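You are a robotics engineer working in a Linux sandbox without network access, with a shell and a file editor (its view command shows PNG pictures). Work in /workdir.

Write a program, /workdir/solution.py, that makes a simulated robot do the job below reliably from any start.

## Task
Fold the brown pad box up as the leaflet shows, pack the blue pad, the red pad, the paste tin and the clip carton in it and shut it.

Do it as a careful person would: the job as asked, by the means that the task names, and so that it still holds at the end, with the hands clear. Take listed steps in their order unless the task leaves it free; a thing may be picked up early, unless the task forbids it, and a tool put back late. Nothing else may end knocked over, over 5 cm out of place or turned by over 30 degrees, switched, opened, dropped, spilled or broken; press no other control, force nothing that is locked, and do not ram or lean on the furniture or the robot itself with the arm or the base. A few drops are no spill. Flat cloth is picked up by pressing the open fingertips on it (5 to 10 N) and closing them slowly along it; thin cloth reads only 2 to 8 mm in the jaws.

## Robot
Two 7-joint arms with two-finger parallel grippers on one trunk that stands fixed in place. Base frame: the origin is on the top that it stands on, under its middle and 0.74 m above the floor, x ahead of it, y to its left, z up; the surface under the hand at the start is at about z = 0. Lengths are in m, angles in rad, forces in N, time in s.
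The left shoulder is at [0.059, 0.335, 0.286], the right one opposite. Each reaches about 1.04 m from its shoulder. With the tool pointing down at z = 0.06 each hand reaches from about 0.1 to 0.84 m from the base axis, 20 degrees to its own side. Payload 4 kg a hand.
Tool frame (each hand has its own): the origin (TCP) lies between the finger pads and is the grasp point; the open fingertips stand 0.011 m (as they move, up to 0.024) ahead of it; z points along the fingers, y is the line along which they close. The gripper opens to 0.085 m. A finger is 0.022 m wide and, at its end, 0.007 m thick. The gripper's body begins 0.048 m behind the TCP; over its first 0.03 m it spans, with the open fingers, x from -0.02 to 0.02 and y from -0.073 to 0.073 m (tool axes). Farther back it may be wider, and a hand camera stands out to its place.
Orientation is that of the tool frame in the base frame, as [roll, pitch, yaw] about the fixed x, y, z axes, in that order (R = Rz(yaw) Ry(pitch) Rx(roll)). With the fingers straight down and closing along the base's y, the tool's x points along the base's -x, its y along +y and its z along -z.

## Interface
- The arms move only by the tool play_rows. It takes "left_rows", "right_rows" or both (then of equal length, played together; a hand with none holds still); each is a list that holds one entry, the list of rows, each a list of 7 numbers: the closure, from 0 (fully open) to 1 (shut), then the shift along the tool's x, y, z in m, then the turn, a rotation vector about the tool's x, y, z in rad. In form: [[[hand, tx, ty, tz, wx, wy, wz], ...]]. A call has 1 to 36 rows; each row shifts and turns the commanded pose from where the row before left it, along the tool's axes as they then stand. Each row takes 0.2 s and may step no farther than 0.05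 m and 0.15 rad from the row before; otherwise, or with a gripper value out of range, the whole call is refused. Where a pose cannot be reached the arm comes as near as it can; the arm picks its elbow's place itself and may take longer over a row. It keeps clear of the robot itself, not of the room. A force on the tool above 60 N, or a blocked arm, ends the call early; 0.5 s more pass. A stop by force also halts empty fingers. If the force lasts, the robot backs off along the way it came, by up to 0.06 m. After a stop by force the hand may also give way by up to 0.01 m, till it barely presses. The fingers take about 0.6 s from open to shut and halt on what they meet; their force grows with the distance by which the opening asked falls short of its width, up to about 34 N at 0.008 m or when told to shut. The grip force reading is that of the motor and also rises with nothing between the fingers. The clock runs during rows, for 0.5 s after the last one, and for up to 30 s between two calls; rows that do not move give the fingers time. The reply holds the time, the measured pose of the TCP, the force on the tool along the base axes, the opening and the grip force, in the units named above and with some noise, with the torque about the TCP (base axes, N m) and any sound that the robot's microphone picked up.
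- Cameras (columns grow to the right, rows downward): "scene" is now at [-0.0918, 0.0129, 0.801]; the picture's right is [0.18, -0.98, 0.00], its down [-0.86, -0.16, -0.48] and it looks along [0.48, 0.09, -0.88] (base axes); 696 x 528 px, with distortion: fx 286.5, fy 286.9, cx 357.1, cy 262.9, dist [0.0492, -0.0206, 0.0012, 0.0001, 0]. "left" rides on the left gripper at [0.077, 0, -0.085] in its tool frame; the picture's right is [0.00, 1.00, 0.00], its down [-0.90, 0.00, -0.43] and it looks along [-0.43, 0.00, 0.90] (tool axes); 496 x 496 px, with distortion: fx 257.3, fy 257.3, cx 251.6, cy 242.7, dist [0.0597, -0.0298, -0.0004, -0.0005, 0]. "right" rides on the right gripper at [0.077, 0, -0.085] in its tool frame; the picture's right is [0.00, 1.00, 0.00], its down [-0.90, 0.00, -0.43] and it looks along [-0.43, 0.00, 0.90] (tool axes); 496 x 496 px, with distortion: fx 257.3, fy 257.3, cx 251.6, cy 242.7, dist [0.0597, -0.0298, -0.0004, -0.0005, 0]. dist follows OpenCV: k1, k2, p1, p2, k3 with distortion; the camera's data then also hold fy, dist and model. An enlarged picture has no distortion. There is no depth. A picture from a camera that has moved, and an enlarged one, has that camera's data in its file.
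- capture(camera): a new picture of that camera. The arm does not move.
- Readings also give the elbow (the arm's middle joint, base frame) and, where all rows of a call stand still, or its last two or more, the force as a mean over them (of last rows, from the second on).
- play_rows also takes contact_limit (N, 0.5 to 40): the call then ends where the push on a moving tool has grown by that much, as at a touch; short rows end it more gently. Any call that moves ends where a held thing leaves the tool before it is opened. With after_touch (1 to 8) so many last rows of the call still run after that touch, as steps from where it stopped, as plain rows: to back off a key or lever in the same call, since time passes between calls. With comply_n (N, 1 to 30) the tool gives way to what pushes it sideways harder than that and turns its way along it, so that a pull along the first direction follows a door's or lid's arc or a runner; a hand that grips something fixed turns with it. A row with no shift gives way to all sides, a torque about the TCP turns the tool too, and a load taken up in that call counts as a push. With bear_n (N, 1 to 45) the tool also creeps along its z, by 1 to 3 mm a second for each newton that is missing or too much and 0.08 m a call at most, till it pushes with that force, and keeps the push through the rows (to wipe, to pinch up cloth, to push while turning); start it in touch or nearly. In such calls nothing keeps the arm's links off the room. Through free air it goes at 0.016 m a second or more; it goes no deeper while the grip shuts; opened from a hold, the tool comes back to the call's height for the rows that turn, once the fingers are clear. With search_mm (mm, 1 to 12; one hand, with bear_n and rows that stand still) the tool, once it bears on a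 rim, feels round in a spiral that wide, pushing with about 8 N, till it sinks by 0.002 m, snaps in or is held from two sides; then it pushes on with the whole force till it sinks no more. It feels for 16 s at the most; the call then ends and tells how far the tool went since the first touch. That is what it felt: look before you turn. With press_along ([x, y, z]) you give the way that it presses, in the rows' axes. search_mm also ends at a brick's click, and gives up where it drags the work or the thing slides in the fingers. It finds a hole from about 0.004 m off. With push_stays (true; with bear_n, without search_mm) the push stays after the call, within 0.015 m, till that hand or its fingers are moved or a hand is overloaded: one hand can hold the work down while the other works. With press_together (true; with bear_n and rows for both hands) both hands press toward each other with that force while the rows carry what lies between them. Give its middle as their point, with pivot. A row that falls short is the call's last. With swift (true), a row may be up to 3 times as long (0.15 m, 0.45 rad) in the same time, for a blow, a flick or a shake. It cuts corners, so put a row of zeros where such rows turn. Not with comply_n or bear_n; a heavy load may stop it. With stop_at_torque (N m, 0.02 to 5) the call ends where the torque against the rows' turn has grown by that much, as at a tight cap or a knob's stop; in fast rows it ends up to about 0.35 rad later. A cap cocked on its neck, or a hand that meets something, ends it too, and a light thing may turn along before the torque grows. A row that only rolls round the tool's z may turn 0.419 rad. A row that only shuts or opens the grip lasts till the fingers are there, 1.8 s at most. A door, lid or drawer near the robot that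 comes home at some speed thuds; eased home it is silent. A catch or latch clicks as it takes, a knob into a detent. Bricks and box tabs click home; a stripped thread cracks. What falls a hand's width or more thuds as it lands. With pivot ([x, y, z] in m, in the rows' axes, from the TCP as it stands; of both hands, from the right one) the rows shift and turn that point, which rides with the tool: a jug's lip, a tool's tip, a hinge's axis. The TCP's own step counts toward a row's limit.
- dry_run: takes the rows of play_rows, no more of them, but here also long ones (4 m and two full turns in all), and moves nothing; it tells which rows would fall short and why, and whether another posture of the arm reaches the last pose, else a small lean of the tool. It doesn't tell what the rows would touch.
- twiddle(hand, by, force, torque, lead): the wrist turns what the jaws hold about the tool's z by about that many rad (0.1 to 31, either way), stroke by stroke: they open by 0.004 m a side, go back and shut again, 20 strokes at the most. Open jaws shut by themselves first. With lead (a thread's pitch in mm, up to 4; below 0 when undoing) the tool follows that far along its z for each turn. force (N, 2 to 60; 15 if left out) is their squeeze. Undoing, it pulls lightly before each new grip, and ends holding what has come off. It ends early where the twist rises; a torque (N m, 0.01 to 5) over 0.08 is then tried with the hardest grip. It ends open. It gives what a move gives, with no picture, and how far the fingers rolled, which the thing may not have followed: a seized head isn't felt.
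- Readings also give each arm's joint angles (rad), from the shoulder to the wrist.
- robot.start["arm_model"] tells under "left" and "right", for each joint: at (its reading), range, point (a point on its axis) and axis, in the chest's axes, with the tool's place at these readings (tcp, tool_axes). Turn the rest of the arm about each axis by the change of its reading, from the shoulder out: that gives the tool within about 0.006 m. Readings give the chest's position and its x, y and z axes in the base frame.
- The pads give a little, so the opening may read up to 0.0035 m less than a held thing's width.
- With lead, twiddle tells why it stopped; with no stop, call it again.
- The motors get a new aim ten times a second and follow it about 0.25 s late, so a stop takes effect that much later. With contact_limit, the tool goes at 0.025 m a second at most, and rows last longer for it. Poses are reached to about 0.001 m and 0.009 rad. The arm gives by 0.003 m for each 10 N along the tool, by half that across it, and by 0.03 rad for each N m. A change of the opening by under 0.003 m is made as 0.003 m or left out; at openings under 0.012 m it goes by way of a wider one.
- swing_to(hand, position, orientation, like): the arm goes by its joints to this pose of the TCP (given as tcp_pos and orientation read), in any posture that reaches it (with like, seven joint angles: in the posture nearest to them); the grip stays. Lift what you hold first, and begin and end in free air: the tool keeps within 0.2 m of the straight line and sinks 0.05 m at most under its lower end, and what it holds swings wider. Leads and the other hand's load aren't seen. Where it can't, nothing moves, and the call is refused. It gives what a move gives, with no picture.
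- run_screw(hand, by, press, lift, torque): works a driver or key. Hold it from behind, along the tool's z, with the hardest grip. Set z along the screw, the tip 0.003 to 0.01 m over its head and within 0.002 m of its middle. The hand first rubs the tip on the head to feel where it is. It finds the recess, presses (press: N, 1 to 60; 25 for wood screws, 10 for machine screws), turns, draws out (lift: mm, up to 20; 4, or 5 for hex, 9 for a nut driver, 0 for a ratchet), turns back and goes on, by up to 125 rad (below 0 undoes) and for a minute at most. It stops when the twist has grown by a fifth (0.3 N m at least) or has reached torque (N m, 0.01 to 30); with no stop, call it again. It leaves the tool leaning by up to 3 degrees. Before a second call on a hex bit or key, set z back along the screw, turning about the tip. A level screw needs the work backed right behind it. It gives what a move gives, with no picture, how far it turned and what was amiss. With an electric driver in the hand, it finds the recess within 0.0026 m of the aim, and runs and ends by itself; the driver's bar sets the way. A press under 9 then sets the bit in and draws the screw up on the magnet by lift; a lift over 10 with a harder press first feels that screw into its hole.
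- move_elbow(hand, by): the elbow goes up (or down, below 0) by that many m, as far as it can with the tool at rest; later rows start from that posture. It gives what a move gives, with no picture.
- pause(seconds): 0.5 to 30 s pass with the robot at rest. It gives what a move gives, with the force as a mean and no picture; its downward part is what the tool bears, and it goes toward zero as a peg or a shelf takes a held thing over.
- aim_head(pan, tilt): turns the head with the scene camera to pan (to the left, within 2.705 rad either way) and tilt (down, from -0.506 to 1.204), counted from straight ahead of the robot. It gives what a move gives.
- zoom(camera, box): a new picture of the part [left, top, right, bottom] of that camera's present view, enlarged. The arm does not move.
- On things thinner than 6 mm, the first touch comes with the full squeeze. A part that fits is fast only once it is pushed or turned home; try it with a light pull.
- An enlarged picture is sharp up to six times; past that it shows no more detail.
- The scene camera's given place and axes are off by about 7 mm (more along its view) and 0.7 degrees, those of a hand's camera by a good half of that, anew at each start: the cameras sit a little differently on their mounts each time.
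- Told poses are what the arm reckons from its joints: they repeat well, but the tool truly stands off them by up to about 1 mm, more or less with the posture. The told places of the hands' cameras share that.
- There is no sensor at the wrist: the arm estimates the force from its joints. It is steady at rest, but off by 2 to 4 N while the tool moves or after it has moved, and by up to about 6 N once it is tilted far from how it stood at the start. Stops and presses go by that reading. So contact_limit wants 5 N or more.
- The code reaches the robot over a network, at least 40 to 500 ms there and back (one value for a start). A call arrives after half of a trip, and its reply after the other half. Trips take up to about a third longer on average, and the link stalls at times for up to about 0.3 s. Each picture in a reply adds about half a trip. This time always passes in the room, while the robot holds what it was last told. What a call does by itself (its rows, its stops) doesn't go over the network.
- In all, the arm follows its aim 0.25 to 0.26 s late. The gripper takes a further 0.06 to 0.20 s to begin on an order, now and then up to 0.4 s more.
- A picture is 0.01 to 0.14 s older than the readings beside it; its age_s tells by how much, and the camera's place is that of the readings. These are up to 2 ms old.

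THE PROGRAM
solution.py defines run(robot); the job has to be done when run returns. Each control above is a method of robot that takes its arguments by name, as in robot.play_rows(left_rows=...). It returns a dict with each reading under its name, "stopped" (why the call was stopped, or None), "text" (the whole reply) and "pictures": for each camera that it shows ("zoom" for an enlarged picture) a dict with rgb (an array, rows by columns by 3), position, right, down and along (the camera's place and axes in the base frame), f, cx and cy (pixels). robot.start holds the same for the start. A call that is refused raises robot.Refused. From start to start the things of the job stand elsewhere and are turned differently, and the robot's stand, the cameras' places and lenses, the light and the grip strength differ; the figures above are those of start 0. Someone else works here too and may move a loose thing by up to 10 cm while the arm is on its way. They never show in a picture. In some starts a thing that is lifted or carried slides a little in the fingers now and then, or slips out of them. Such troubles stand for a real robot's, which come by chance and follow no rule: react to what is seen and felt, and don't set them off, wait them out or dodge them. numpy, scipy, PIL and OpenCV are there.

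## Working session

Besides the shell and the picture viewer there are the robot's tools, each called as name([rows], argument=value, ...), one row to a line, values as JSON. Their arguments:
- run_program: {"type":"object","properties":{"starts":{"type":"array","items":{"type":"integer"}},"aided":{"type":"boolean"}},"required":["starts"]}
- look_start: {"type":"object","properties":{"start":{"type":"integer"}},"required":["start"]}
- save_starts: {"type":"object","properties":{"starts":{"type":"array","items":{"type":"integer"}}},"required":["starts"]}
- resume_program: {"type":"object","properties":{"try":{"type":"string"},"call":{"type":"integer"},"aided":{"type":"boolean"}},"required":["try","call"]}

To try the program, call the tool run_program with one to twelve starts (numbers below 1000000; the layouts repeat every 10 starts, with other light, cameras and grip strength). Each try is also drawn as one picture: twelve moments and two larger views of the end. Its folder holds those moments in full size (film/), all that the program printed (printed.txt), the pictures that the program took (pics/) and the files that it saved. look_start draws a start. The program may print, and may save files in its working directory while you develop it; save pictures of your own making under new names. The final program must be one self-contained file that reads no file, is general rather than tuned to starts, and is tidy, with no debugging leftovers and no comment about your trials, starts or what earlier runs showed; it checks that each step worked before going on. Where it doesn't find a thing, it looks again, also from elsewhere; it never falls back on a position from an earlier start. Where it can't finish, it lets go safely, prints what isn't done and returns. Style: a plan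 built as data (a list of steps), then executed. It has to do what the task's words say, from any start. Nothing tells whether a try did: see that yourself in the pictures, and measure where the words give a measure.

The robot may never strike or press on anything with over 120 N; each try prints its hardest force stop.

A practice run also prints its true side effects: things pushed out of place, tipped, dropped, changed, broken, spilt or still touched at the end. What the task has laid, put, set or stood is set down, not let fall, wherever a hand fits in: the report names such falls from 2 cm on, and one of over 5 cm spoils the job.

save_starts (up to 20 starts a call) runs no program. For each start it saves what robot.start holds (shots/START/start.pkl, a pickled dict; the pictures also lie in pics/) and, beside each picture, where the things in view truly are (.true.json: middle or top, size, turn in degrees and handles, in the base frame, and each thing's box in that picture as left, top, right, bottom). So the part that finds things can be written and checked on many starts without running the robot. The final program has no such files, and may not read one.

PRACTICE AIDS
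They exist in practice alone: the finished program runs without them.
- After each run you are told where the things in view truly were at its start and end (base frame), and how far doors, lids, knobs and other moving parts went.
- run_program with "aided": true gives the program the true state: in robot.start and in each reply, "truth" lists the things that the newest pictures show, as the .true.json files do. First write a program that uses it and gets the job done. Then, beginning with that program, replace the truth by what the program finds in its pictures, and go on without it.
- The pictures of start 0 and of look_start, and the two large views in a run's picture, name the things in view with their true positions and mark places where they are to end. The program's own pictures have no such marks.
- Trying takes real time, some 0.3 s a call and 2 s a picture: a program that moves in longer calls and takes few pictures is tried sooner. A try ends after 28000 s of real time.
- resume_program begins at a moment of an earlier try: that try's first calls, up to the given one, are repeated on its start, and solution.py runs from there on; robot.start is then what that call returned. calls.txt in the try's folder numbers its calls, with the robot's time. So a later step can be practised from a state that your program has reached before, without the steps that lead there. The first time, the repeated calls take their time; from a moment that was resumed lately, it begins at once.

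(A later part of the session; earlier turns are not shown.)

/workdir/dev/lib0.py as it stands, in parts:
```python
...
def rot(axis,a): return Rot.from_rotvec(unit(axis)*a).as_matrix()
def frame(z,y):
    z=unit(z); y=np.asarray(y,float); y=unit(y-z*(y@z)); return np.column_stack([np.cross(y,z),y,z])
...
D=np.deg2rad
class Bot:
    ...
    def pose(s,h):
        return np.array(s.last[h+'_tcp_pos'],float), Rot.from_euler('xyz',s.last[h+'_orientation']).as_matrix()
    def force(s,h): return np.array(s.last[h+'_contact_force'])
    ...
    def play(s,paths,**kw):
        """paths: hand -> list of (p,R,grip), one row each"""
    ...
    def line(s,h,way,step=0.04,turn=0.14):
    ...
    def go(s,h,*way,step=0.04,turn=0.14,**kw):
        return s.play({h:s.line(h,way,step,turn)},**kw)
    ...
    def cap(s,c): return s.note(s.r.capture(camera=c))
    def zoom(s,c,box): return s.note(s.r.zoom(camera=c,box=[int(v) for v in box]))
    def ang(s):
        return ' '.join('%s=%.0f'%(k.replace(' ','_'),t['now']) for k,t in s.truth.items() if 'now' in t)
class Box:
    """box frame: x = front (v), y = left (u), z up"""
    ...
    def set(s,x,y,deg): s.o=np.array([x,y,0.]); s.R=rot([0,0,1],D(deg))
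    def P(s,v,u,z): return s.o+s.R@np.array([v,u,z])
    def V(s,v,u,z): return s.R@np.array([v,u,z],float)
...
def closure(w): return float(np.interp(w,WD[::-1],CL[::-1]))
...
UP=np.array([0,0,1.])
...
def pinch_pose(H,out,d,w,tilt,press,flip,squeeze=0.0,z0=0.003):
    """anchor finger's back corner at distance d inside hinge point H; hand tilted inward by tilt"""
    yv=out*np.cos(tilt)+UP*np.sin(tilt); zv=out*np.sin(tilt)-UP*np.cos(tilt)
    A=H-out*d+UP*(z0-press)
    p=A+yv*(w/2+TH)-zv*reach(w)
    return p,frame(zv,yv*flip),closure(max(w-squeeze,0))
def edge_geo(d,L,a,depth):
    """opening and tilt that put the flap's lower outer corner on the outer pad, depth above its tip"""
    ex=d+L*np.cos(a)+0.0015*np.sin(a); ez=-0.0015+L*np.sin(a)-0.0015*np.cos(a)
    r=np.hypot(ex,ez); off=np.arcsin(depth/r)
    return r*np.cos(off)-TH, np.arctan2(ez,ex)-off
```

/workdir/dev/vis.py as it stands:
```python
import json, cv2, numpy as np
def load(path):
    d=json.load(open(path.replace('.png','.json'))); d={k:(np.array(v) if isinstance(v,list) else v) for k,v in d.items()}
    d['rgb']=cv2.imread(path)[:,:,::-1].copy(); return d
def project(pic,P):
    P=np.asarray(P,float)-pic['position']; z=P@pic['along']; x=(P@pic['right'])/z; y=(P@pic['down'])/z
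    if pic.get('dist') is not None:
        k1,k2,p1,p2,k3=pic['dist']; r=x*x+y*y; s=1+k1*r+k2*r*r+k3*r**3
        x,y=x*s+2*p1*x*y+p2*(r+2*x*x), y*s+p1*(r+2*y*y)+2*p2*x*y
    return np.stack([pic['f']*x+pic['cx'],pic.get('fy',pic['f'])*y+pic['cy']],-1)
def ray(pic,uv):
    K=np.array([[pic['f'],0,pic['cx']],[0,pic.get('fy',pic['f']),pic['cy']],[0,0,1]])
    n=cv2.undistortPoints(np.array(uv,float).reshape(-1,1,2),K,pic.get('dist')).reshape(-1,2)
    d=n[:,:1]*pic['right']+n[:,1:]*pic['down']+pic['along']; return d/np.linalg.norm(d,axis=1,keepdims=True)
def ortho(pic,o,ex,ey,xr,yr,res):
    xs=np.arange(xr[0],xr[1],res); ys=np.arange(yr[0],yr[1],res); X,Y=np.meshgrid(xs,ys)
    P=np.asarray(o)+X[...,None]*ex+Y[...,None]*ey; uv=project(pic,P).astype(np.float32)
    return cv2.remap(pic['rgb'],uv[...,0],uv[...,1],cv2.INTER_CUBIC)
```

View /workdir/dev/m.png

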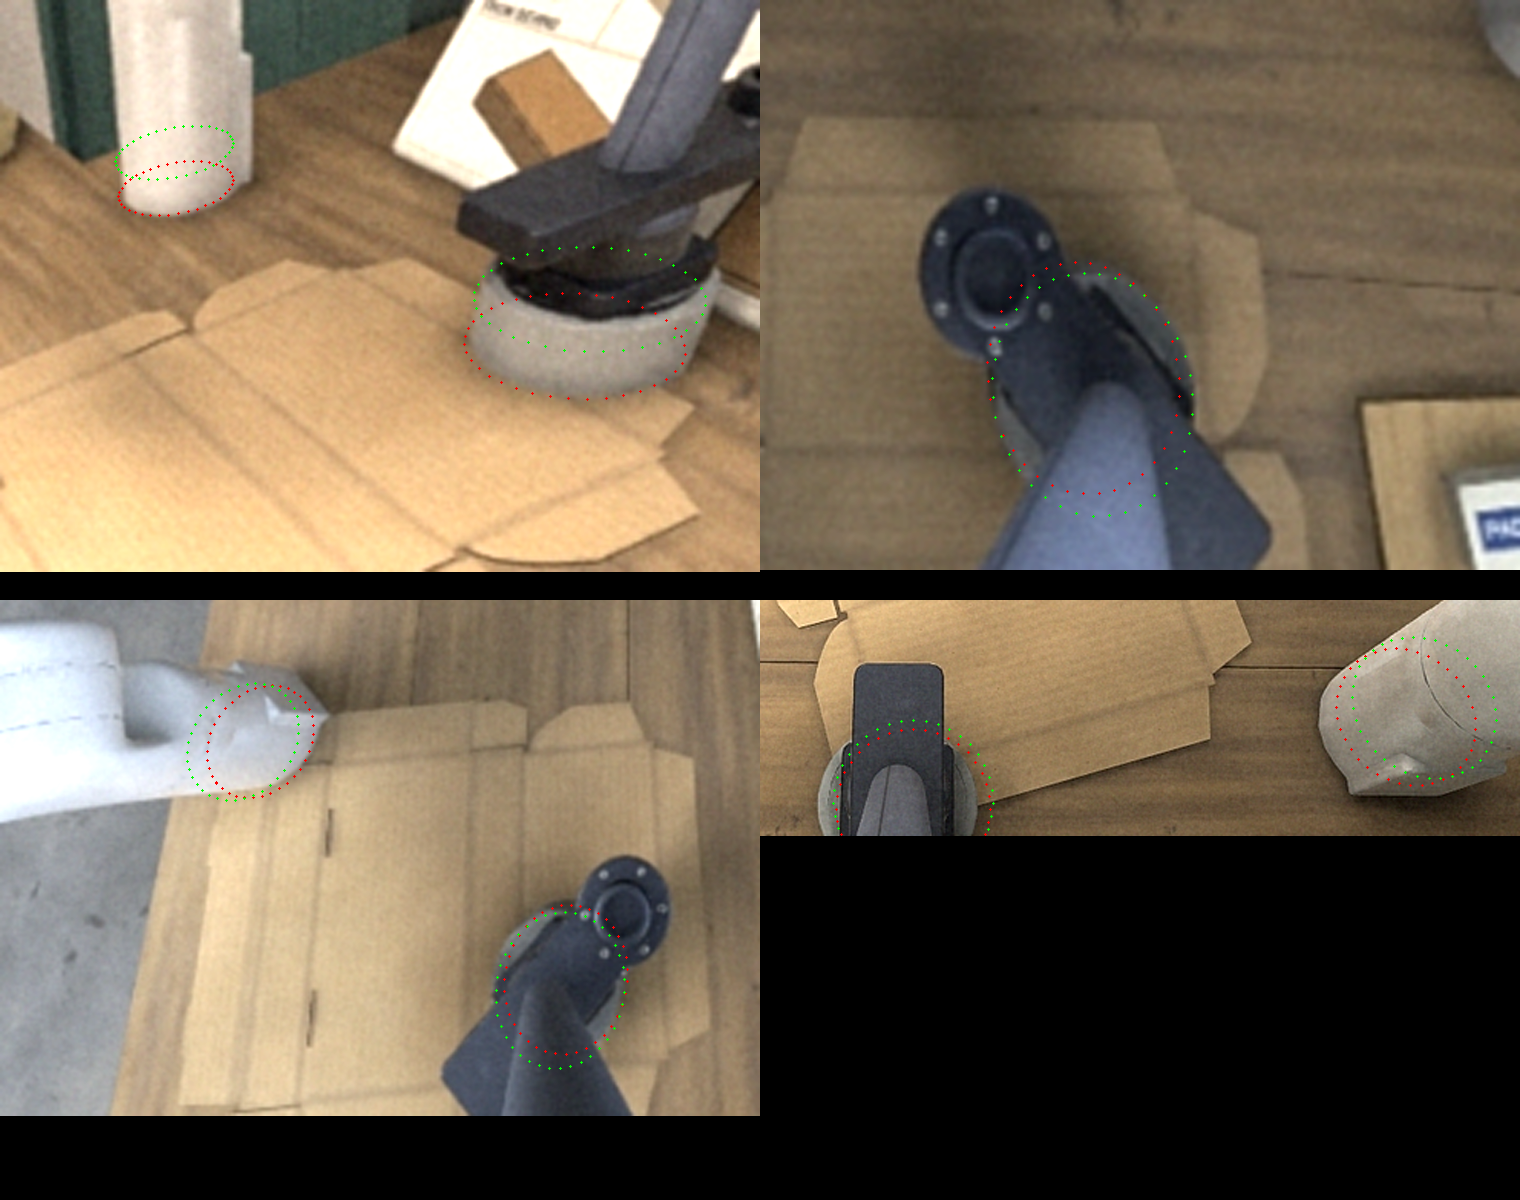

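```bash
cd /workdir; cat >> dev/lib0.py <<'EOF'
def tipp(p,R): return np.asarray(p)-R[:,2]*0.024
def push_geo(L,a,depth):
    """where the pushing face (s outward of the hinge) and the tip (z) stand for flap angle a"""
    s=L*np.cos(a)+0.0015*np.sin(a); z=0.0015+L*np.sin(a)-0.0015*np.cos(a)
    if a<=np.pi/2: return s,z-depth
    r=L-depth
    return r*np.cos(a)+0.0015*np.sin(a), 0.0015+r*np.sin(a)-0.0015*np.cos(a)
EOF
cat > dev/e4.py <<'EOF'
def run(robot):
    b=Bot(robot); B=Box(b); B.set(0.2637,-0.018,1.8)
    h='right'; k='left'; name='left side'
    def st(s):
        p,R=b.pose(h); q,Q=b.cmd[h]
        print(s,'dp',np.round(B.R.T@(p-q)*1e3,1),'F',np.round(B.R.T@b.force(h),1),'Fk',np.round(B.R.T@b.force(k),1),'ang',b.truth[name]['now'],b.truth['brown pad box']['centre'],b.truth['brown pad box']['tilt'])
    Rd=frame([0,0,-1],B.V(0,1,0)); RL=rot(B.V(1,0,0),D(-15))@Rd
    H=B.P(0,-0.119,0); out=B.V(0,-1,0); L=0.042
    def at(s,z): return (tipp(H+out*(s+0.0063)+UP*z,Rd),Rd,1)
    b.play({k:b.line(k,[(tipp(B.P(0,0.03,0.1),RL),RL,1),(tipp(B.P(0,0.03,0.01),RL),),(tipp(B.P(0,0.03,-0.002),RL),)]),
            h:b.line(h,[at(0.05,0.2),at(0.05,0.01),at(0.05,-0.0005)])}); st('down')
    d=robot.dry_run(right_rows=[[[1,0,0,-0.1,0,0,0]]]); print(d)
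    b.go(h,at(0.0385,-0.0005),step=0.005); st('edge')
    b.go(h,*[at((L-0.0035)*np.cos(D(a)),L*np.sin(D(a))) for a in range(4,36,4)]); st('pry')
    b.go(h,at(0.046,0.014),at(0.046,0.001),step=0.008); st('reseat')
    dep=0.008
    b.go(h,*[at(*push_geo(L,D(a),dep)) for a in range(14,91,8)],at(*push_geo(L,D(90),dep))); st('90')
    b.go(h,at(0.025,0.034),step=0.01); st('rel')
    for a in (112,120):
        b.go(h,at(*push_geo(L,D(90),dep)),at(*push_geo(L,D(100),dep)),at(*push_geo(L,D(a),dep)),step=0.01); st(a)
        b.go(h,at(0.015,0.034),step=0.01); st('rel')
    b.go(k,(b.cmd[k][0]+UP*0.1,),(B.P(0.1,0.3,0.25),Rd))
    b.go(h,at(0.015,0.06),(B.P(0,-0.119,0.08),Rd,0.5),(B.P(0,-0.119,0.036),),(None,None,1),(None,),(None,),(None,)); st('grasp')
    b.go(h,(B.P(0,-0.119,0.07),Rd),step=0.01); st('lift'); print(b.ang())
    b.go(h,(B.P(0,-0.119,0.11),Rd),step=0.01); st('lift'); b.cap('scene'); print(b.ang())
    b.go(h,(B.P(-0.08,-0.119,0.11),Rd),step=0.01); st('back'); print(b.ang())
    b.zoom('scene',[250,200,480,400])
    b.go(h,(B.P(0.1,-0.119,0.11),Rd),step=0.02); st('fwd'); b.go(h,(B.P(0.1,-0.119,0.036),Rd),step=0.02); st('down')
    b.go(h,(None,None,0.5),(None,),(None,),(B.P(0.1,-0.119,0.15),)); st('off'); b.cap('scene'); print(b.ang())
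EOF
cat dev/lib0.py dev/e4.py > solution.py
```

```text
(no output)
```

run_program(starts=[4], aided=true)

```text
start 4: the program ran to its end; ended at 44 s after 22 calls; force stops 0; side effects: none; picture: runs/011_start4/film.png
truly, at the start (base frame, m): brown pad box middle [0.264, -0.018, 0.002], turned 92.0 degrees; blue pad middle [0.43, 0.238, 0.021], turned 89.0 degrees; brown pad box inside top [0.262, -0.018, 0.003], turned 92.0 degrees; red pad middle [0.353, 0.242, 0.021], turned 84.0 degrees; paste tin middle [0.274, 0.246, 0.023], turned 95.0 degrees; clip carton middle [0.199, 0.249, 0.023], turned 91.0 degrees; brown pad box inner wall middle [0.399, -0.014, 0.002], turned to -0.0 degrees (shut 90.0, open 0.0); brown pad box wall top middle [0.374, -0.015, 0.002], turned to -0.0 degrees (shut 90.0, open 0.0); brown pad box front wall middle [0.35, -0.015, 0.002], turned to -0.0 degrees (shut 90.0, open 0.0); brown pad box left front ear middle [0.356, -0.156, 0.002], turned to -0.0 degrees (shut 90.0, open 0.0); brown pad box right front ear middle [0.347, 0.125, 0.002], turned to -0.0 degrees (shut 90.0, open 0.0); brown pad box left side middle [0.268, -0.159, 0.002], turned to 0.0 degrees (shut 90.0, open 0.0); brown pad box right side middle [0.259, 0.122, 0.002], turned to 0.0 degrees (shut 90.0, open 0.0); pad kit board middle [0.314, 0.244, 0.006], turned 87.0 degrees; brown pad box back wall middle [0.178, -0.021, 0.002], turned to -0.0 degrees (shut 90.0, open 0.0); brown pad box left back ear middle [0.183, -0.161, 0.002], turned to 0.0 degrees (shut 90.0, open 0.0)
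truly, at the end (base frame, m): brown pad box middle [0.263, -0.018, 0.002], turned 92.0 degrees; blue pad middle [0.43, 0.238, 0.021], turned 89.0 degrees; brown pad box inside top [0.262, -0.018, 0.003], turned 92.0 degrees; red pad middle [0.353, 0.242, 0.021], turned 84.0 degrees; paste tin middle [0.274, 0.246, 0.023], turned 95.0 degrees; clip carton middle [0.199, 0.249, 0.023], turned 91.0 degrees; brown pad box left front ear middle [0.355, -0.156, 0.002], turned to -0.0 degrees (shut 90.0, open 0.0); brown pad box left side middle [0.268, -0.158, 0.002], turned to 0.0 degrees (shut 90.0, open 0.0); brown pad box wall top middle [0.374, -0.015, 0.002], turned to -0.0 degrees (shut 90.0, open 0.0); brown pad box front wall middle [0.349, -0.015, 0.002], turned to 0.0 degrees (shut 90.0, open 0.0); brown pad box inner wall middle [0.398, -0.014, 0.002], turned to -0.0 degrees (shut 90.0, open 0.0); brown pad box left back ear middle [0.182, -0.161, 0.002], turned to 0.0 degrees (shut 90.0, open 0.0); pad kit board middle [0.314, 0.244, 0.006], turned 87.0 degrees; brown pad box back wall middle [0.178, -0.02, 0.002], turned to 0.0 degrees (shut 90.0, open 0.0); brown pad box right front ear middle [0.347, 0.125, 0.002], turned to -0.0 degrees (shut 90.0, open 0.0); brown pad box left lid wing middle [0.098, -0.153, 0.002], turned to -0.0 degrees (shut 90.0, open 0.0)
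truly, parts that move: brown pad box inner wall turns from 90 (shut) to 0 (open) degrees: -0 at the start, -0 to -0 on the way, -0 at the end; brown pad box wall top turns from 90 (shut) to 0 (open) degrees: -0 at the start, -0 to -0 on the way, -0 at the end; brown pad box front wall turns from 90 (shut) to 0 (open) degrees: -0 at the start, -0 to -0 on the way, 0 at the end; brown pad box left front ear turns from 90 (shut) to 0 (open) degrees: -0 at the start, -0 to -0 on the way, -0 at the end; brown pad box right front ear turns from 90 (shut) to 0 (open) degrees: -0 at the start, -0 to -0 on the way, -0 at the end; brown pad box left side turns from 90 (shut) to 0 (open) degrees: 0 at the start, 0 to 0 on the way, 0 at the end; brown pad box right side turns from 90 (shut) to 0 (open) degrees: 0 at the start, 0 to 0 on the way, 0 at the end; brown pad box back wall turns from 90 (shut) to 0 (open) degrees: -0 at the start, -0 to -0 on the way, 0 at the end
0, 0.0]}, {'name': 'brown pad box inner wall', 'centre': [0.399, -0.014, 0.002], 'handles': [[0.412, -0.013, 0.002]], 'moves': 'turns', 'axis': [0.03, -1.0, 0.0], 'pivot': [0.378, -0.014, 0.002], 'now': -0.0, 'shut_open': [90.0, 0.0]}], 'pictures': {}}
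edge dp [ 0.7 -3.5  0.5] F [ 1.2 -5.2  4.4] Fk [-0.9  1.5 15.9] ang -0.0 [0.264, -0.018, 0.002] 0
pry dp [ 0.3 -0.6 -0.3] F [ 0.1  2.2 -0.2] Fk [-1.2  1.8 16.1] ang 0.0 [0.263, -0.018, 0.002] 0
reseat dp [ 0.5 -0.6 -0.2] F [-0.3  1.6  0.1] Fk [-1.1  1.7 16.3] ang 0.0 [0.263, -0.018, 0.002] 0
90 dp [ 0.3 -0.8 -0.2] F [ 0.   0.9 -2.1] Fk [-1.2  1.6 16.1] ang 0.0 [0.263, -0.018, 0.002] 0
rel dp [-0.4  0.2  0. ] F [-0.5  1.6  0. ] Fk [-1.3  1.5 15.9] ang 0.0 [0.263, -0.018, 0.002] 0
112 dp [ 0.5 -0.3  0.1] F [-0.6  2.3 -0.6] Fk [-1.1  1.6 16. ] ang 0.0 [0.263, -0.018, 0.002] 0
rel dp [-0.4 -0.8 -0.6] F [ 0.1  1.8 -1.4] Fk [-1.2  1.5 16.1] ang 0.0 [0.263, -0.018, 0.002] 0
120 dp [-0.2 -0.7 -0.2] F [-0.6  1.7 -0.3] Fk [-1.3  1.5 16. ] ang 0.0 [0.263, -0.018, 0.002] 0
rel dp [ 0.4 -0.9 -0.6] F [-0.4  2.6 -0.2] Fk [-1.1  1.3 15.9] ang 0.0 [0.263, -0.018, 0.002] 0
grasp dp [-0.1 -0.5 -0.2] F [-0.4  2.7  0.2] Fk [-0.1 -0.8  0.2] ang 0.0 [0.263, -0.018, 0.002] 0
lift dp [ 0.4 -0.5 -0.7] F [-0.9  1.7 -0.7] Fk [-0.1 -0.8  0.2] ang 0.0 [0.263, -0.018, 0.002] 0
inner_wall=-0 wall_top=-0 front_wall=0 left_front_ear=-0 right_front_ear=-0 left_side=0 right_side=0 back_wall=0 left_back_ear=0 right_back_ear=0 left_lid_wing=-0 lid=-0
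lift dp [ 0.  -0.9  0.4] F [-0.7  1.8 -0.5] Fk [-0.1 -0.8  0.2] ang 0.0 [0.263, -0.018, 0.002] 0
inner_wall=-0 wall_top=-0 front_wall=0 left_front_ear=-0 right_front_ear=-0 left_side=0 right_side=0 back_wall=0 left_back_ear=0 right_back_ear=0 left_lid_wing=-0 lid=-0
back dp [ 0.2 -0.8  0.1] F [-0.2  1.2 -1.1] Fk [-0.1 -0.7  0.2] ang 0.0 [0.263, -0.018, 0.002] 0
inner_wall=-0 wall_top=-0 front_wall=0 left_front_ear=-0 right_front_ear=-0 left_side=0 right_side=0 back_wall=0 left_back_ear=0 right_back_ear=0 left_lid_wing=-0 lid=-0 lid_flap=-0
fwd dp [ 0.9 -0.6 -0.4] F [-0.1  2.5 -0.4] Fk [-0.1 -0.8  0.2] ang 0.0 [0.263, -0.018, 0.002] 0
down dp [ 0.3 -0.3 -0.5] F [0.2 3.4 0.9] Fk [-0.1 -0.7  0.4] ang 0.0 [0.263, -0.018, 0.002] 0
off dp [-0.4 -0.4 -0.3] F [-0.8  3.2 -0.3] Fk [-0.1 -0.9  0.3] ang 0.0 [0.263, -0.018, 0.002] 0
inner_wall=-0 wall_top=-0 front_wall=0 left_front_ear=-0 right_front_ear=-0 left_side=0 right_side=0 back_wall=0 left_back_ear=0 right_back_ear=0 left_lid_wing=-0 lid=-0 lid_flap=-0
```

```bash
cd /workdir; cat $(ls -d runs/* | tail -1)/printed.txt | cut -c1-420 | head -10
```

```text
down dp [-0.2 -1.   0.6] F [-1.1  1.2  2.8] Fk [-1.1  1.4 16. ] ang 0.0 [0.264, -0.018, 0.002] 0
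{'stopped': None, 'text': 'every row is in reach', 'every row is in reach': '', 'truth': [{'name': 'brown pad box', 'centre': [0.264, -0.018, 0.002], 'size': [0.238, 0.128, 0.003], 'yaw': 92.0, 'tilt': 0, 'foot_top_z': [0.0, 0.003]}, {'name': 'blue pad', 'centre': [0.43, 0.238, 0.021], 'size': [0.098, 0.045, 0.018], 'yaw': 89.0, 'tilt': 0, 'foot_top_z': [0.012, 0.03]}, {'name': 'brown pad box inside', 'top': [0.262, 
edge dp [ 0.7 -3.5  0.5] F [ 1.2 -5.2  4.4] Fk [-0.9  1.5 15.9] ang -0.0 [0.264, -0.018, 0.002] 0
pry dp [ 0.3 -0.6 -0.3] F [ 0.1  2.2 -0.2] Fk [-1.2  1.8 16.1] ang 0.0 [0.263, -0.018, 0.002] 0
reseat dp [ 0.5 -0.6 -0.2] F [-0.3  1.6  0.1] Fk [-1.1  1.7 16.3] ang 0.0 [0.263, -0.018, 0.002] 0
90 dp [ 0.3 -0.8 -0.2] F [ 0.   0.9 -2.1] Fk [-1.2  1.6 16.1] ang 0.0 [0.263, -0.018, 0.002] 0
rel dp [-0.4  0.2  0. ] F [-0.5  1.6  0. ] Fk [-1.3  1.5 15.9] ang 0.0 [0.263, -0.018, 0.002] 0
112 dp [ 0.5 -0.3  0.1] F [-0.6  2.3 -0.6] Fk [-1.1  1.6 16. ] ang 0.0 [0.263, -0.018, 0.002] 0
rel dp [-0.4 -0.8 -0.6] F [ 0.1  1.8 -1.4] Fk [-1.2  1.5 16.1] ang 0.0 [0.263, -0.018, 0.002] 0
120 dp [-0.2 -0.7 -0.2] F [-0.6  1.7 -0.3] Fk [-1.3  1.5 16. ] ang 0.0 [0.263, -0.018, 0.002] 0
```

```bash
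cd /workdir; cat > dev/e3.py <<'EOF'
def run(robot):
    b=Bot(robot); B=Box(b); B.set(0.2637,-0.018,1.8)
    h='right'; name='left side'
    def st(s):
        p,R=b.pose(h); q,Q=b.cmd[h]
        print(s,'dp',np.round(B.R.T@(p-q)*1e3,1),'F',np.round(B.R.T@b.force(h),1),'w',b.last[h+'_gripper_width'],b.last[h+'_grip_force'],'ang',b.truth[name]['now'],b.truth['brown pad box']['centre'],b.truth['brown pad box']['tilt'])
    H=B.P(0,-0.119,0); out=B.V(0,-1,0); d=0.042; L=0.042; fl=-1; PR=0.011
    p,R,g=pinch_pose(H,out,d,0.085,D(-2),-0.01,fl)
    b.go(h,(p+UP*0.1,R,0),(p,R,0),pinch_pose(H,out,d,0.085,D(0),PR,fl)); st('down')
    def arc(a0,a1,depth,sq=0.004,press=PR,da=5):
        path=[]
        for a in np.linspace(a0,a1,int(abs(a1-a0)/da)+1):
            w,t=edge_geo(d,L,D(a),depth); path.append(pinch_pose(H,out,d,w,t+D(2),press,fl,sq))
        b.go(h,*path); st('arc %d w %.4f tilt %.0f'%(a1,w,np.rad2deg(t)))
        return w,t
    arc(0,0,0.0005); w,t=arc(5,35,0.0005)
    def reseat(w,t,t2=0):
        b.go(h,pinch_pose(H,out,d,min(w+0.012,0.085),t,PR,fl),pinch_pose(H,out,d,0.085,t,PR,fl),pinch_pose(H,out,d,0.085,t2,PR,fl),step=0.005,turn=0.1); st('released')
        a=D(b.truth[name]['now']); return np.rad2deg(a), L*np.sin(a)-0.003
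    a,dep=reseat(w,t)
    if a<10: return
    arc(a,a,dep,0.003); arc(a,35,dep,0.003); arc(35,50,dep,0.003); w,t=arc(50,65,dep,0.003)
    a,dep=reseat(w,t)
    if a<30: return
    arc(a,a,dep,0.002); arc(a,70,dep,0.002); w,t=arc(70,90,dep,0.002)
    w,t=arc(90,112,dep,0.002)
    b.cap(h)
    a,dep=reseat(w,t)
    if a<60: return
    Rd=frame([0,0,-1],B.V(0,1,0))
    b.go(h,(b.cmd[h][0]+UP*0.07,),(B.P(0,-0.119,0.08),Rd,0.3),(B.P(0,-0.119,0.036),),(None,None,1),(None,),(None,),(None,)); st('grasp')
    for t in (20,30):
        Q=rot(B.V(-1,0,0),D(t)); Hh=B.P(0,-0.119,0.0015)
        b.go(h,(Hh+Q@(UP*0.0345),Q@Rd)); st('tilt %d'%t)
    b.go(h,(B.P(0,-0.119,0.036),Rd)); st('back')
    b.go(h,(B.P(0,-0.119,0.07),Rd),step=0.01); st('lift'); print(b.ang())
    b.go(h,(B.P(0,-0.119,0.11),Rd),step=0.01); st('lift'); b.cap('scene'); print(b.ang())
    b.go(h,(B.P(-0.08,-0.119,0.11),Rd),step=0.01); st('back'); print(b.ang())
    b.zoom('scene',[250,200,480,400])
    b.go(h,(B.P(0.1,-0.119,0.11),Rd),step=0.02); st('fwd'); b.go(h,(B.P(0.1,-0.119,0.036),Rd),step=0.02); st('down')
    b.go(h,(None,None,0.5),(None,),(None,),(B.P(0.1,-0.119,0.15),)); st('off'); b.cap('scene'); print(b.ang())
EOF
cat dev/lib0.py dev/e3.py > solution.py
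```

```text
(no output)
```

run_program(starts=[4], aided=true)

```text
start 4: the program ran to its end; ended at 10 s after 4 calls; force stops 0; side effects: pad box is still touched; pad box left side is still touched; picture: runs/012_start4/film.png
truly, at the start (base frame, m): brown pad box middle [0.264, -0.018, 0.002], turned 92.0 degrees; blue pad middle [0.43, 0.238, 0.021], turned 89.0 degrees; brown pad box inside top [0.262, -0.018, 0.003], turned 92.0 degrees; red pad middle [0.353, 0.242, 0.021], turned 84.0 degrees; paste tin middle [0.274, 0.246, 0.023], turned 95.0 degrees; clip carton middle [0.199, 0.249, 0.023], turned 91.0 degrees; brown pad box inner wall middle [0.399, -0.014, 0.002], turned to -0.0 degrees (shut 90.0, open 0.0); brown pad box wall top middle [0.374, -0.015, 0.002], turned to -0.0 degrees (shut 90.0, open 0.0); brown pad box front wall middle [0.35, -0.015, 0.002], turned to -0.0 degrees (shut 90.0, open 0.0); brown pad box left front ear middle [0.356, -0.156, 0.002], turned to -0.0 degrees (shut 90.0, open 0.0); brown pad box right front ear middle [0.347, 0.125, 0.002], turned to -0.0 degrees (shut 90.0, open 0.0); brown pad box left side middle [0.268, -0.159, 0.002], turned to 0.0 degrees (shut 90.0, open 0.0); brown pad box right side middle [0.259, 0.122, 0.002], turned to 0.0 degrees (shut 90.0, open 0.0); pad kit board middle [0.314, 0.244, 0.006], turned 87.0 degrees; brown pad box back wall middle [0.178, -0.021, 0.002], turned to -0.0 degrees (shut 90.0, open 0.0); brown pad box left back ear middle [0.183, -0.161, 0.002], turned to 0.0 degrees (shut 90.0, open 0.0)
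truly, at the end (base frame, m): brown pad box middle [0.265, -0.021, 0.002], turned 92.0 degrees; blue pad middle [0.43, 0.238, 0.021], turned 89.0 degrees; brown pad box inside top [0.263, -0.021, 0.003], turned 92.0 degrees; red pad middle [0.353, 0.242, 0.021], turned 84.0 degrees; paste tin middle [0.274, 0.246, 0.023], turned 95.0 degrees; clip carton middle [0.199, 0.249, 0.023], turned 91.0 degrees; brown pad box left side middle [0.269, -0.162, 0.001], turned to -0.0 degrees (shut 90.0, open 0.0); brown pad box left back ear middle [0.184, -0.164, 0.002], turned to 0.3 degrees (shut 90.0, open 0.0); brown pad box left front ear middle [0.357, -0.159, 0.002], turned to 0.1 degrees (shut 90.0, open 0.0); brown pad box front wall middle [0.351, -0.019, 0.002], turned to 0.0 degrees (shut 90.0, open 0.0); brown pad box back wall middle [0.179, -0.024, 0.002], turned to 0.1 degrees (shut 90.0, open 0.0); brown pad box wall top middle [0.376, -0.018, 0.002], turned to -0.0 degrees (shut 90.0, open 0.0); brown pad box left lid wing middle [0.1, -0.156, 0.002], turned to 0.0 degrees (shut 90.0, open 0.0); brown pad box inner wall middle [0.4, -0.017, 0.002], turned to -0.0 degrees (shut 90.0, open 0.0); brown pad box lid middle [0.099, -0.026, 0.002], turned to -0.1 degrees (shut 90.0, open 0.0); brown pad box right side middle [0.261, 0.119, 0.002], turned to 0.1 degrees (shut 90.0, open 0.0)
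truly, parts that move: brown pad box inner wall turns from 90 (shut) to 0 (open) degrees: -0 at the start, -0 to -0 on the way, -0 at the end; brown pad box wall top turns from 90 (shut) to 0 (open) degrees: -0 at the start, -0 to -0 on the way, -0 at the end; brown pad box front wall turns from 90 (shut) to 0 (open) degrees: -0 at the start, -0 to 0.1 on the way, 0 at the end; brown pad box left front ear turns from 90 (shut) to 0 (open) degrees: -0 at the start, -0 to 0.1 on the way, 0.1 at the end; brown pad box right front ear turns from 90 (shut) to 0 (open) degrees: -0 at the start, -0 to -0 on the way, -0 at the end; brown pad box left side turns from 90 (shut) to 0 (open) degrees: 0 at the start, 0 to 33.3 on the way, -0 at the end; brown pad box right side turns from 90 (shut) to 0 (open) degrees: 0 at the start, 0 to 0.1 on the way, 0.1 at the end; brown pad box back wall turns from 90 (shut) to 0 (open) degrees: -0 at the start, -0 to 0.2 on the way, 0.1 at the end
down dp [0.2 1.8 8.1] F [-3.7  5.3 23.1] w 0.0864 3.5 ang 0.1 [0.264, -0.018, 0.002] 0
arc 0 w 0.0776 tilt -2 dp [ 0.5 -3.1  9.4] F [ 0.1 -5.5 29.2] w 0.0771 21.7 ang 0.3 [0.264, -0.02, 0.002] 0
arc 35 w 0.0737 tilt 15 dp [ 0.7 -3.5  8.6] F [-2.5 -4.8 25.8] w 0.073 19.2 ang 33.3 [0.264, -0.02, 0.002] 0
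released dp [1.4 0.2 7.6] F [-1.8 -0.3 21. ] w 0.088 7.8 ang -0.0 [0.265, -0.021, 0.002] 0
```

```bash
cd /workdir; cat $(ls -d runs/* | tail -1)/printed.txt | cut -c1-220 | head -14
```

```text
down dp [0.2 1.8 8.1] F [-3.7  5.3 23.1] w 0.0864 3.5 ang 0.1 [0.264, -0.018, 0.002] 0
arc 0 w 0.0776 tilt -2 dp [ 0.5 -3.1  9.4] F [ 0.1 -5.5 29.2] w 0.0771 21.7 ang 0.3 [0.264, -0.02, 0.002] 0
arc 35 w 0.0737 tilt 15 dp [ 0.7 -3.5  8.6] F [-2.5 -4.8 25.8] w 0.073 19.2 ang 33.3 [0.264, -0.02, 0.002] 0
released dp [1.4 0.2 7.6] F [-1.8 -0.3 21. ] w 0.088 7.8 ang -0.0 [0.265, -0.021, 0.002] 0
```

```bash
cd /workdir/dev; cat > t.py <<'EOF'
from vis import *
import pickle
ims=[]
for s in (3,5,7,8,1,6):
    p=pickle.load(open(f'../shots/{s}/start.pkl','rb'))['pictures']['scene']
    res=0.0018
    im=ortho(p,[0,0,0],np.array([0,-1,0]),np.array([-1,0,0]),(-0.45,0.5),(-0.55,0.35),res)
    im=np.clip(im*(130/np.percentile(im,70)),0,255).astype(np.uint8)
    for x in np.arange(-0.3,0.6,0.1):
        r=int((0.55-x)/res); im[r,::3]=(0,255,255); cv2.putText(im,'%.1f'%x,(2,r-2),0,0.4,(255,255,0),1)
    for y in np.arange(-0.4,0.45,0.1):
        c=int((0.45-y)/res); im[::3,c]=(0,255,255); cv2.putText(im,'%.1f'%y,(c+2,12),0,0.4,(255,255,0),1)
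    cv2.putText(im,str(s),(470,50),0,1,(255,0,0),2)
    ims.append(im)
cv2.imwrite('m.png',np.vstack([np.hstack(ims[:3]),np.hstack(ims[3:])])[:,:,::-1])
EOF
python3 t.py
```

```text
(no output)
```

View /workdir/dev/m.png

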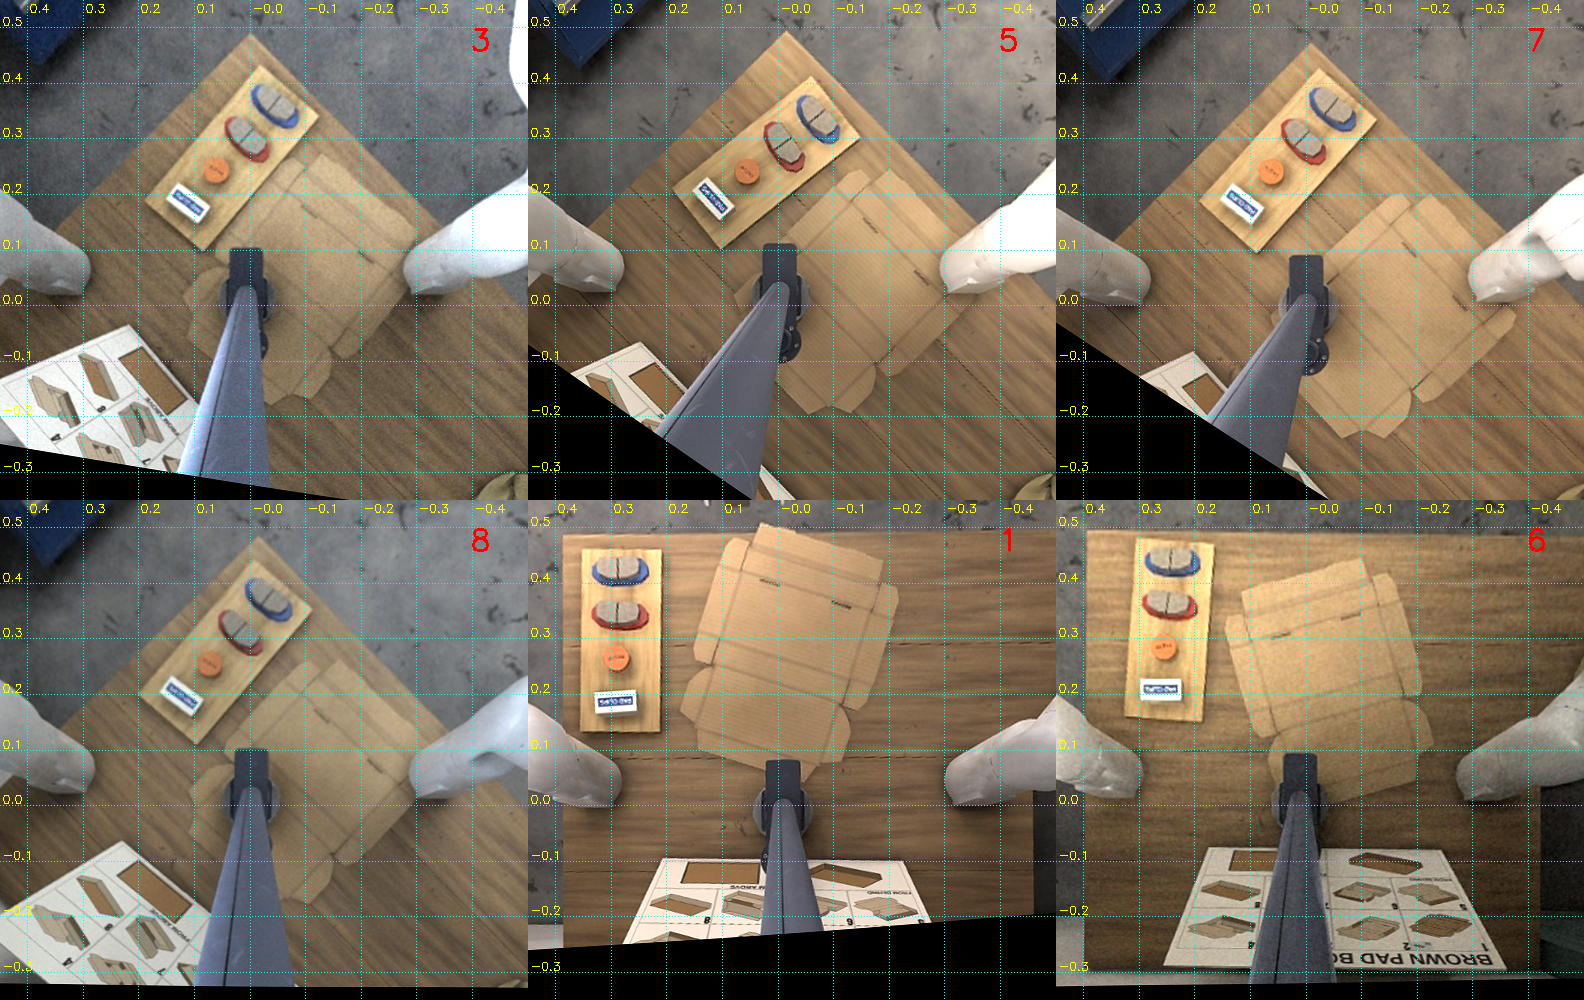

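```bash
cd /workdir; cat > dev/e3.py <<'EOF'
def run(robot):
    b=Bot(robot); B=Box(b); B.set(0.2637,-0.018,1.8)
    h='right'; name='left side'
    def st(s):
        p,R=b.pose(h); q,Q=b.cmd[h]
        print(s,'dp',np.round(B.R.T@(p-q)*1e3,1),'F',np.round(B.R.T@b.force(h),1),'w',b.last[h+'_gripper_width'],b.last[h+'_grip_force'],'ang',b.truth[name]['now'],b.truth['brown pad box']['centre'],b.truth['brown pad box']['tilt'])
    H=B.P(0,-0.119,0); out=B.V(0,-1,0); d=0.040; L=0.042; fl=-1; PR=0.011
    p,R,g=pinch_pose(H,out,d,0.085,D(-2),-0.01,fl)
    b.go(h,(p+UP*0.1,R,0),(p,R,0),pinch_pose(H,out,d,0.085,D(0),PR,fl)); st('down')
    def arc(a0,a1,depth,sq=0.005,press=PR,da=5):
        path=[]
        for a in np.linspace(a0,a1,int(abs(a1-a0)/da)+1):
            w,t=edge_geo(d,L,D(a),depth); path.append(pinch_pose(H,out,d,w,t+D(1),press,fl,sq))
        b.go(h,*path); st('arc %d w %.4f tilt %.0f'%(a1,w,np.rad2deg(t)))
        return w,t
    arc(0,0,0.0005); arc(5,35,0.0005); arc(40,50,0.0005,0.006); arc(55,60,0.0005,0.006); w,t=arc(65,70,0.0005,0.006)
    p,R,g=pinch_pose(H,out,d,w,t,-0.002,fl,0)
    b.go(h,(p,R,closure(w+0.003)),(None,None,0),(None,),(p+UP*0.06,),step=0.02); st('off')
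    a=b.truth[name]['now']
    if a>30:
        Rd=frame([0,0,-1],B.V(0,1,0)); c=b.truth['brown pad box']['centre']; B.o[:2]=c[:2]
        Hh=B.P(0,-0.119,0.0015)
        def at(a,r):
            Q=rot(B.V(-1,0,0),D(a-90)); return (Hh+Q@(UP*r),Q@Rd)
        b.go(h,at(a+5,0.085)+(0.6,),at(a+5,0.038),(None,None,1),(None,),(None,)); st('grasp')
        for t in (90,112,120):
            b.go(h,*[at(x,0.038) for x in np.linspace(a+5,t,int((t-a)/7)+1)]); a=t-5; st('tilt %d'%t)
        b.go(h,at(110,0.038),at(100,0.038),at(90,0.038)); st('back')
        b.go(h,(B.P(0,-0.119,0.07),Rd),step=0.01); st('lift'); print(b.ang())
        b.go(h,(B.P(0,-0.119,0.11),Rd),step=0.01); st('lift'); b.cap('scene'); print(b.ang())
        b.go(h,(B.P(-0.08,-0.119,0.11),Rd),step=0.01); st('back'); print(b.ang())
        b.zoom('scene',[250,200,480,400])
        b.go(h,(B.P(0.1,-0.119,0.11),Rd),step=0.02); st('fwd'); b.go(h,(B.P(0.1,-0.119,0.0395),Rd),step=0.02); st('down')
        b.go(h,(None,None,0.5),(None,),(None,),(B.P(0.1,-0.119,0.15),)); st('off'); b.cap('scene'); print(b.ang())
    b.go('right',([0.35,-0.5,0.25],frame([0,0,-1],[0,1,0])))
    b.go('left',([0.25,0.0,0.2],frame([0,0,-1],[0,1,0]),1))
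    for yaw in (0,90):
      for x,y in ((0.15,0),(0.1,0),(0.07,0),(0.1,-0.1),(0.05,-0.1),(0.0,-0.1),(0.1,-0.2),(0.06,-0.23),(0.15,-0.3)):
        p,R=b.cmd['left']; Q=rot(UP,D(yaw))@R
        r=robot.dry_run(left_rows=[[[1]+list(R.T@(np.array([x,y,0.03])-p))+list(Rot.from_matrix(R.T@Q).as_rotvec())]])
        print(yaw,x,y,r['text'])
EOF
cat dev/lib0.py dev/e3.py > solution.py
```

```text
(no output)
```

run_program(starts=[4], aided=true)

```text
start 4: the program ran to its end; ended at 35 s after 27 calls; force stops 0; side effects: none; picture: runs/013_start4/film.png
truly, at the start (base frame, m): brown pad box middle [0.264, -0.018, 0.002], turned 92.0 degrees; blue pad middle [0.43, 0.238, 0.021], turned 89.0 degrees; brown pad box inside top [0.262, -0.018, 0.003], turned 92.0 degrees; red pad middle [0.353, 0.242, 0.021], turned 84.0 degrees; paste tin middle [0.274, 0.246, 0.023], turned 95.0 degrees; clip carton middle [0.199, 0.249, 0.023], turned 91.0 degrees; brown pad box inner wall middle [0.399, -0.014, 0.002], turned to -0.0 degrees (shut 90.0, open 0.0); brown pad box wall top middle [0.374, -0.015, 0.002], turned to -0.0 degrees (shut 90.0, open 0.0); brown pad box front wall middle [0.35, -0.015, 0.002], turned to -0.0 degrees (shut 90.0, open 0.0); brown pad box left front ear middle [0.356, -0.156, 0.002], turned to -0.0 degrees (shut 90.0, open 0.0); brown pad box right front ear middle [0.347, 0.125, 0.002], turned to -0.0 degrees (shut 90.0, open 0.0); brown pad box left side middle [0.268, -0.159, 0.002], turned to 0.0 degrees (shut 90.0, open 0.0); brown pad box right side middle [0.259, 0.122, 0.002], turned to 0.0 degrees (shut 90.0, open 0.0); pad kit board middle [0.314, 0.244, 0.006], turned 87.0 degrees; brown pad box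 back wall middle [0.178, -0.021, 0.002], turned to -0.0 degrees (shut 90.0, open 0.0); brown pad box left back ear middle [0.183, -0.161, 0.002], turned to 0.0 degrees (shut 90.0, open 0.0)
truly, at the end (base frame, m): brown pad box middle [0.263, -0.011, 0.002], turned 92.0 degrees; blue pad middle [0.43, 0.238, 0.021], turned 89.0 degrees; brown pad box inside top [0.261, -0.011, 0.003], turned 92.0 degrees; red pad middle [0.353, 0.242, 0.021], turned 84.0 degrees; paste tin middle [0.274, 0.246, 0.023], turned 95.0 degrees; clip carton middle [0.199, 0.249, 0.023], turned 91.0 degrees; brown pad box front wall middle [0.348, -0.009, 0.002], turned to 0.2 degrees (shut 90.0, open 0.0); brown pad box right side middle [0.259, 0.129, 0.002], turned to 0.1 degrees (shut 90.0, open 0.0); brown pad box back wall middle [0.177, -0.014, 0.002], turned to 0.0 degrees (shut 90.0, open 0.0); brown pad box wall top middle [0.373, -0.008, 0.002], turned to -0.0 degrees (shut 90.0, open 0.0); brown pad box right front ear middle [0.347, 0.132, 0.002], turned to 0.2 degrees (shut 90.0, open 0.0); brown pad box inner wall middle [0.398, -0.007, 0.002], turned to -0.0 degrees (shut 90.0, open 0.0); beige shorts middle [0.222, -0.629, 0.036], its own corners (two of the hem, then the upper outer ends) [[0.272, -0.641, 0.001], [0.267, -0.524, 0.001], [0.156, -0.511, 0.004], [0.134, -0.66, 0.002]], the middle of its top edge [0.202, -0.553, 0.001], 17% lying open; pad kit board middle [0.314, 0.244, 0.006], turned 87.0 degrees; brown pad box lid flap middle [0.02, -0.018, 0.002], turned to 0.0 degrees (shut 90.0, open 0.0)
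truly, parts that move: brown pad box inner wall turns from 90 (shut) to 0 (open) degrees: -0 at the start, -0 to -0 on the way, -0 at the end; brown pad box wall top turns from 90 (shut) to 0 (open) degrees: -0 at the start, -0 to -0 on the way, -0 at the end; brown pad box front wall turns from 90 (shut) to 0 (open) degrees: -0 at the start, -0 to 0.2 on the way, 0.2 at the end; brown pad box left front ear turns from 90 (shut) to 0 (open) degrees: -0 at the start, -0 to 0.2 on the way, 0.2 at the end; brown pad box right front ear turns from 90 (shut) to 0 (open) degrees: -0 at the start, -0 to 0.2 on the way, 0.2 at the end; brown pad box left side turns from 90 (shut) to 0 (open) degrees: 0 at the start, 0 to 30.8 on the way, 14.3 at the end; brown pad box right side turns from 90 (shut) to 0 (open) degrees: 0 at the start, 0 to 0.1 on the way, 0.1 at the end; brown pad box back wall turns from 90 (shut) to 0 (open) degrees: -0 at the start, -0 to 0.2 on the way, 0 at the end
 1 (row 1: the arm would meet the robot's body; short by 0.318 m and 0.0 rad; no clear posture reaches the last pose from here; it does with the tool turned by [0.0, 0.524, 0.0] rad about the base axes)
0 0.1 -0.2 left hand would fall short: row 1 (row 1: the arm would meet the robot's body; short by 0.302 m and 0.0 rad; another posture of the arm reaches the last pose)
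0 0.06 -0.23 left hand would fall short: row 1 (row 1: the arm would meet the robot's body; short by 0.343 m and 0.0 rad; another posture of the arm reaches the last pose)
0 0.15 -0.3 left hand would fall short: row 1 (row 1: the arm would meet the robot's body; short by 0.359 m and 0.0 rad; no clear posture reaches the last pose from here; it does with the tool turned by [-0.262, 0.0, 0.0] rad about the base axes)
90 0.15 0 left hand would fall short: row 1 (row 1: the arm would meet the robot's body; short by 0.179 m and 1.431 rad; another posture of the arm reaches the last pose)
90 0.1 0 left hand would fall short: row 1 (row 1: the arm would meet the robot's body; short by 0.212 m and 1.466 rad; another posture of the arm reaches the last pose)
90 0.07 0 left hand would fall short: row 1 (row 1: the arm would meet the robot's body; short by 0.248 m and 1.571 rad; another posture of the arm reaches the last pose)
90 0.1 -0.1 left hand would fall short: row 1 (row 1: the arm would meet the robot's body; short by 0.248 m and 1.571 rad; another posture of the arm reaches the last pose)
90 0.05 -0.1 left hand would fall short: row 1 (row 1: the arm would meet the robot's body; short by 0.281 m and 1.571 rad; another posture of the arm reaches the last pose)
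90 0.0 -0.1 left hand would fall short: row 1 (row 1: the arm would meet the robot's body; short by 0.318 m and 1.571 rad; no clear posture reaches the last pose from here; it does with the tool turned by [0.0, 0.262, 0.0] rad about the base axes)
90 0.1 -0.2 left hand would fall short: row 1 (row 1: the arm would meet the robot's body; short by 0.302 m and 1.571 rad; another posture of the arm reaches the last pose)
90 0.06 -0.23 left hand would fall short: row 1 (row 1: the arm would meet the robot's body; short by 0.343 m and 1.571 rad; no clear posture reaches the last pose from here; it does with the tool turned by [-0.192, -0.192, 0.0] rad about the base axes)
90 0.15 -0.3 left hand would fall short: row 1 (row 1: the arm would meet the robot's body; short by 0.359 m and 1.571 rad; another posture of the arm reaches the last pose)
```

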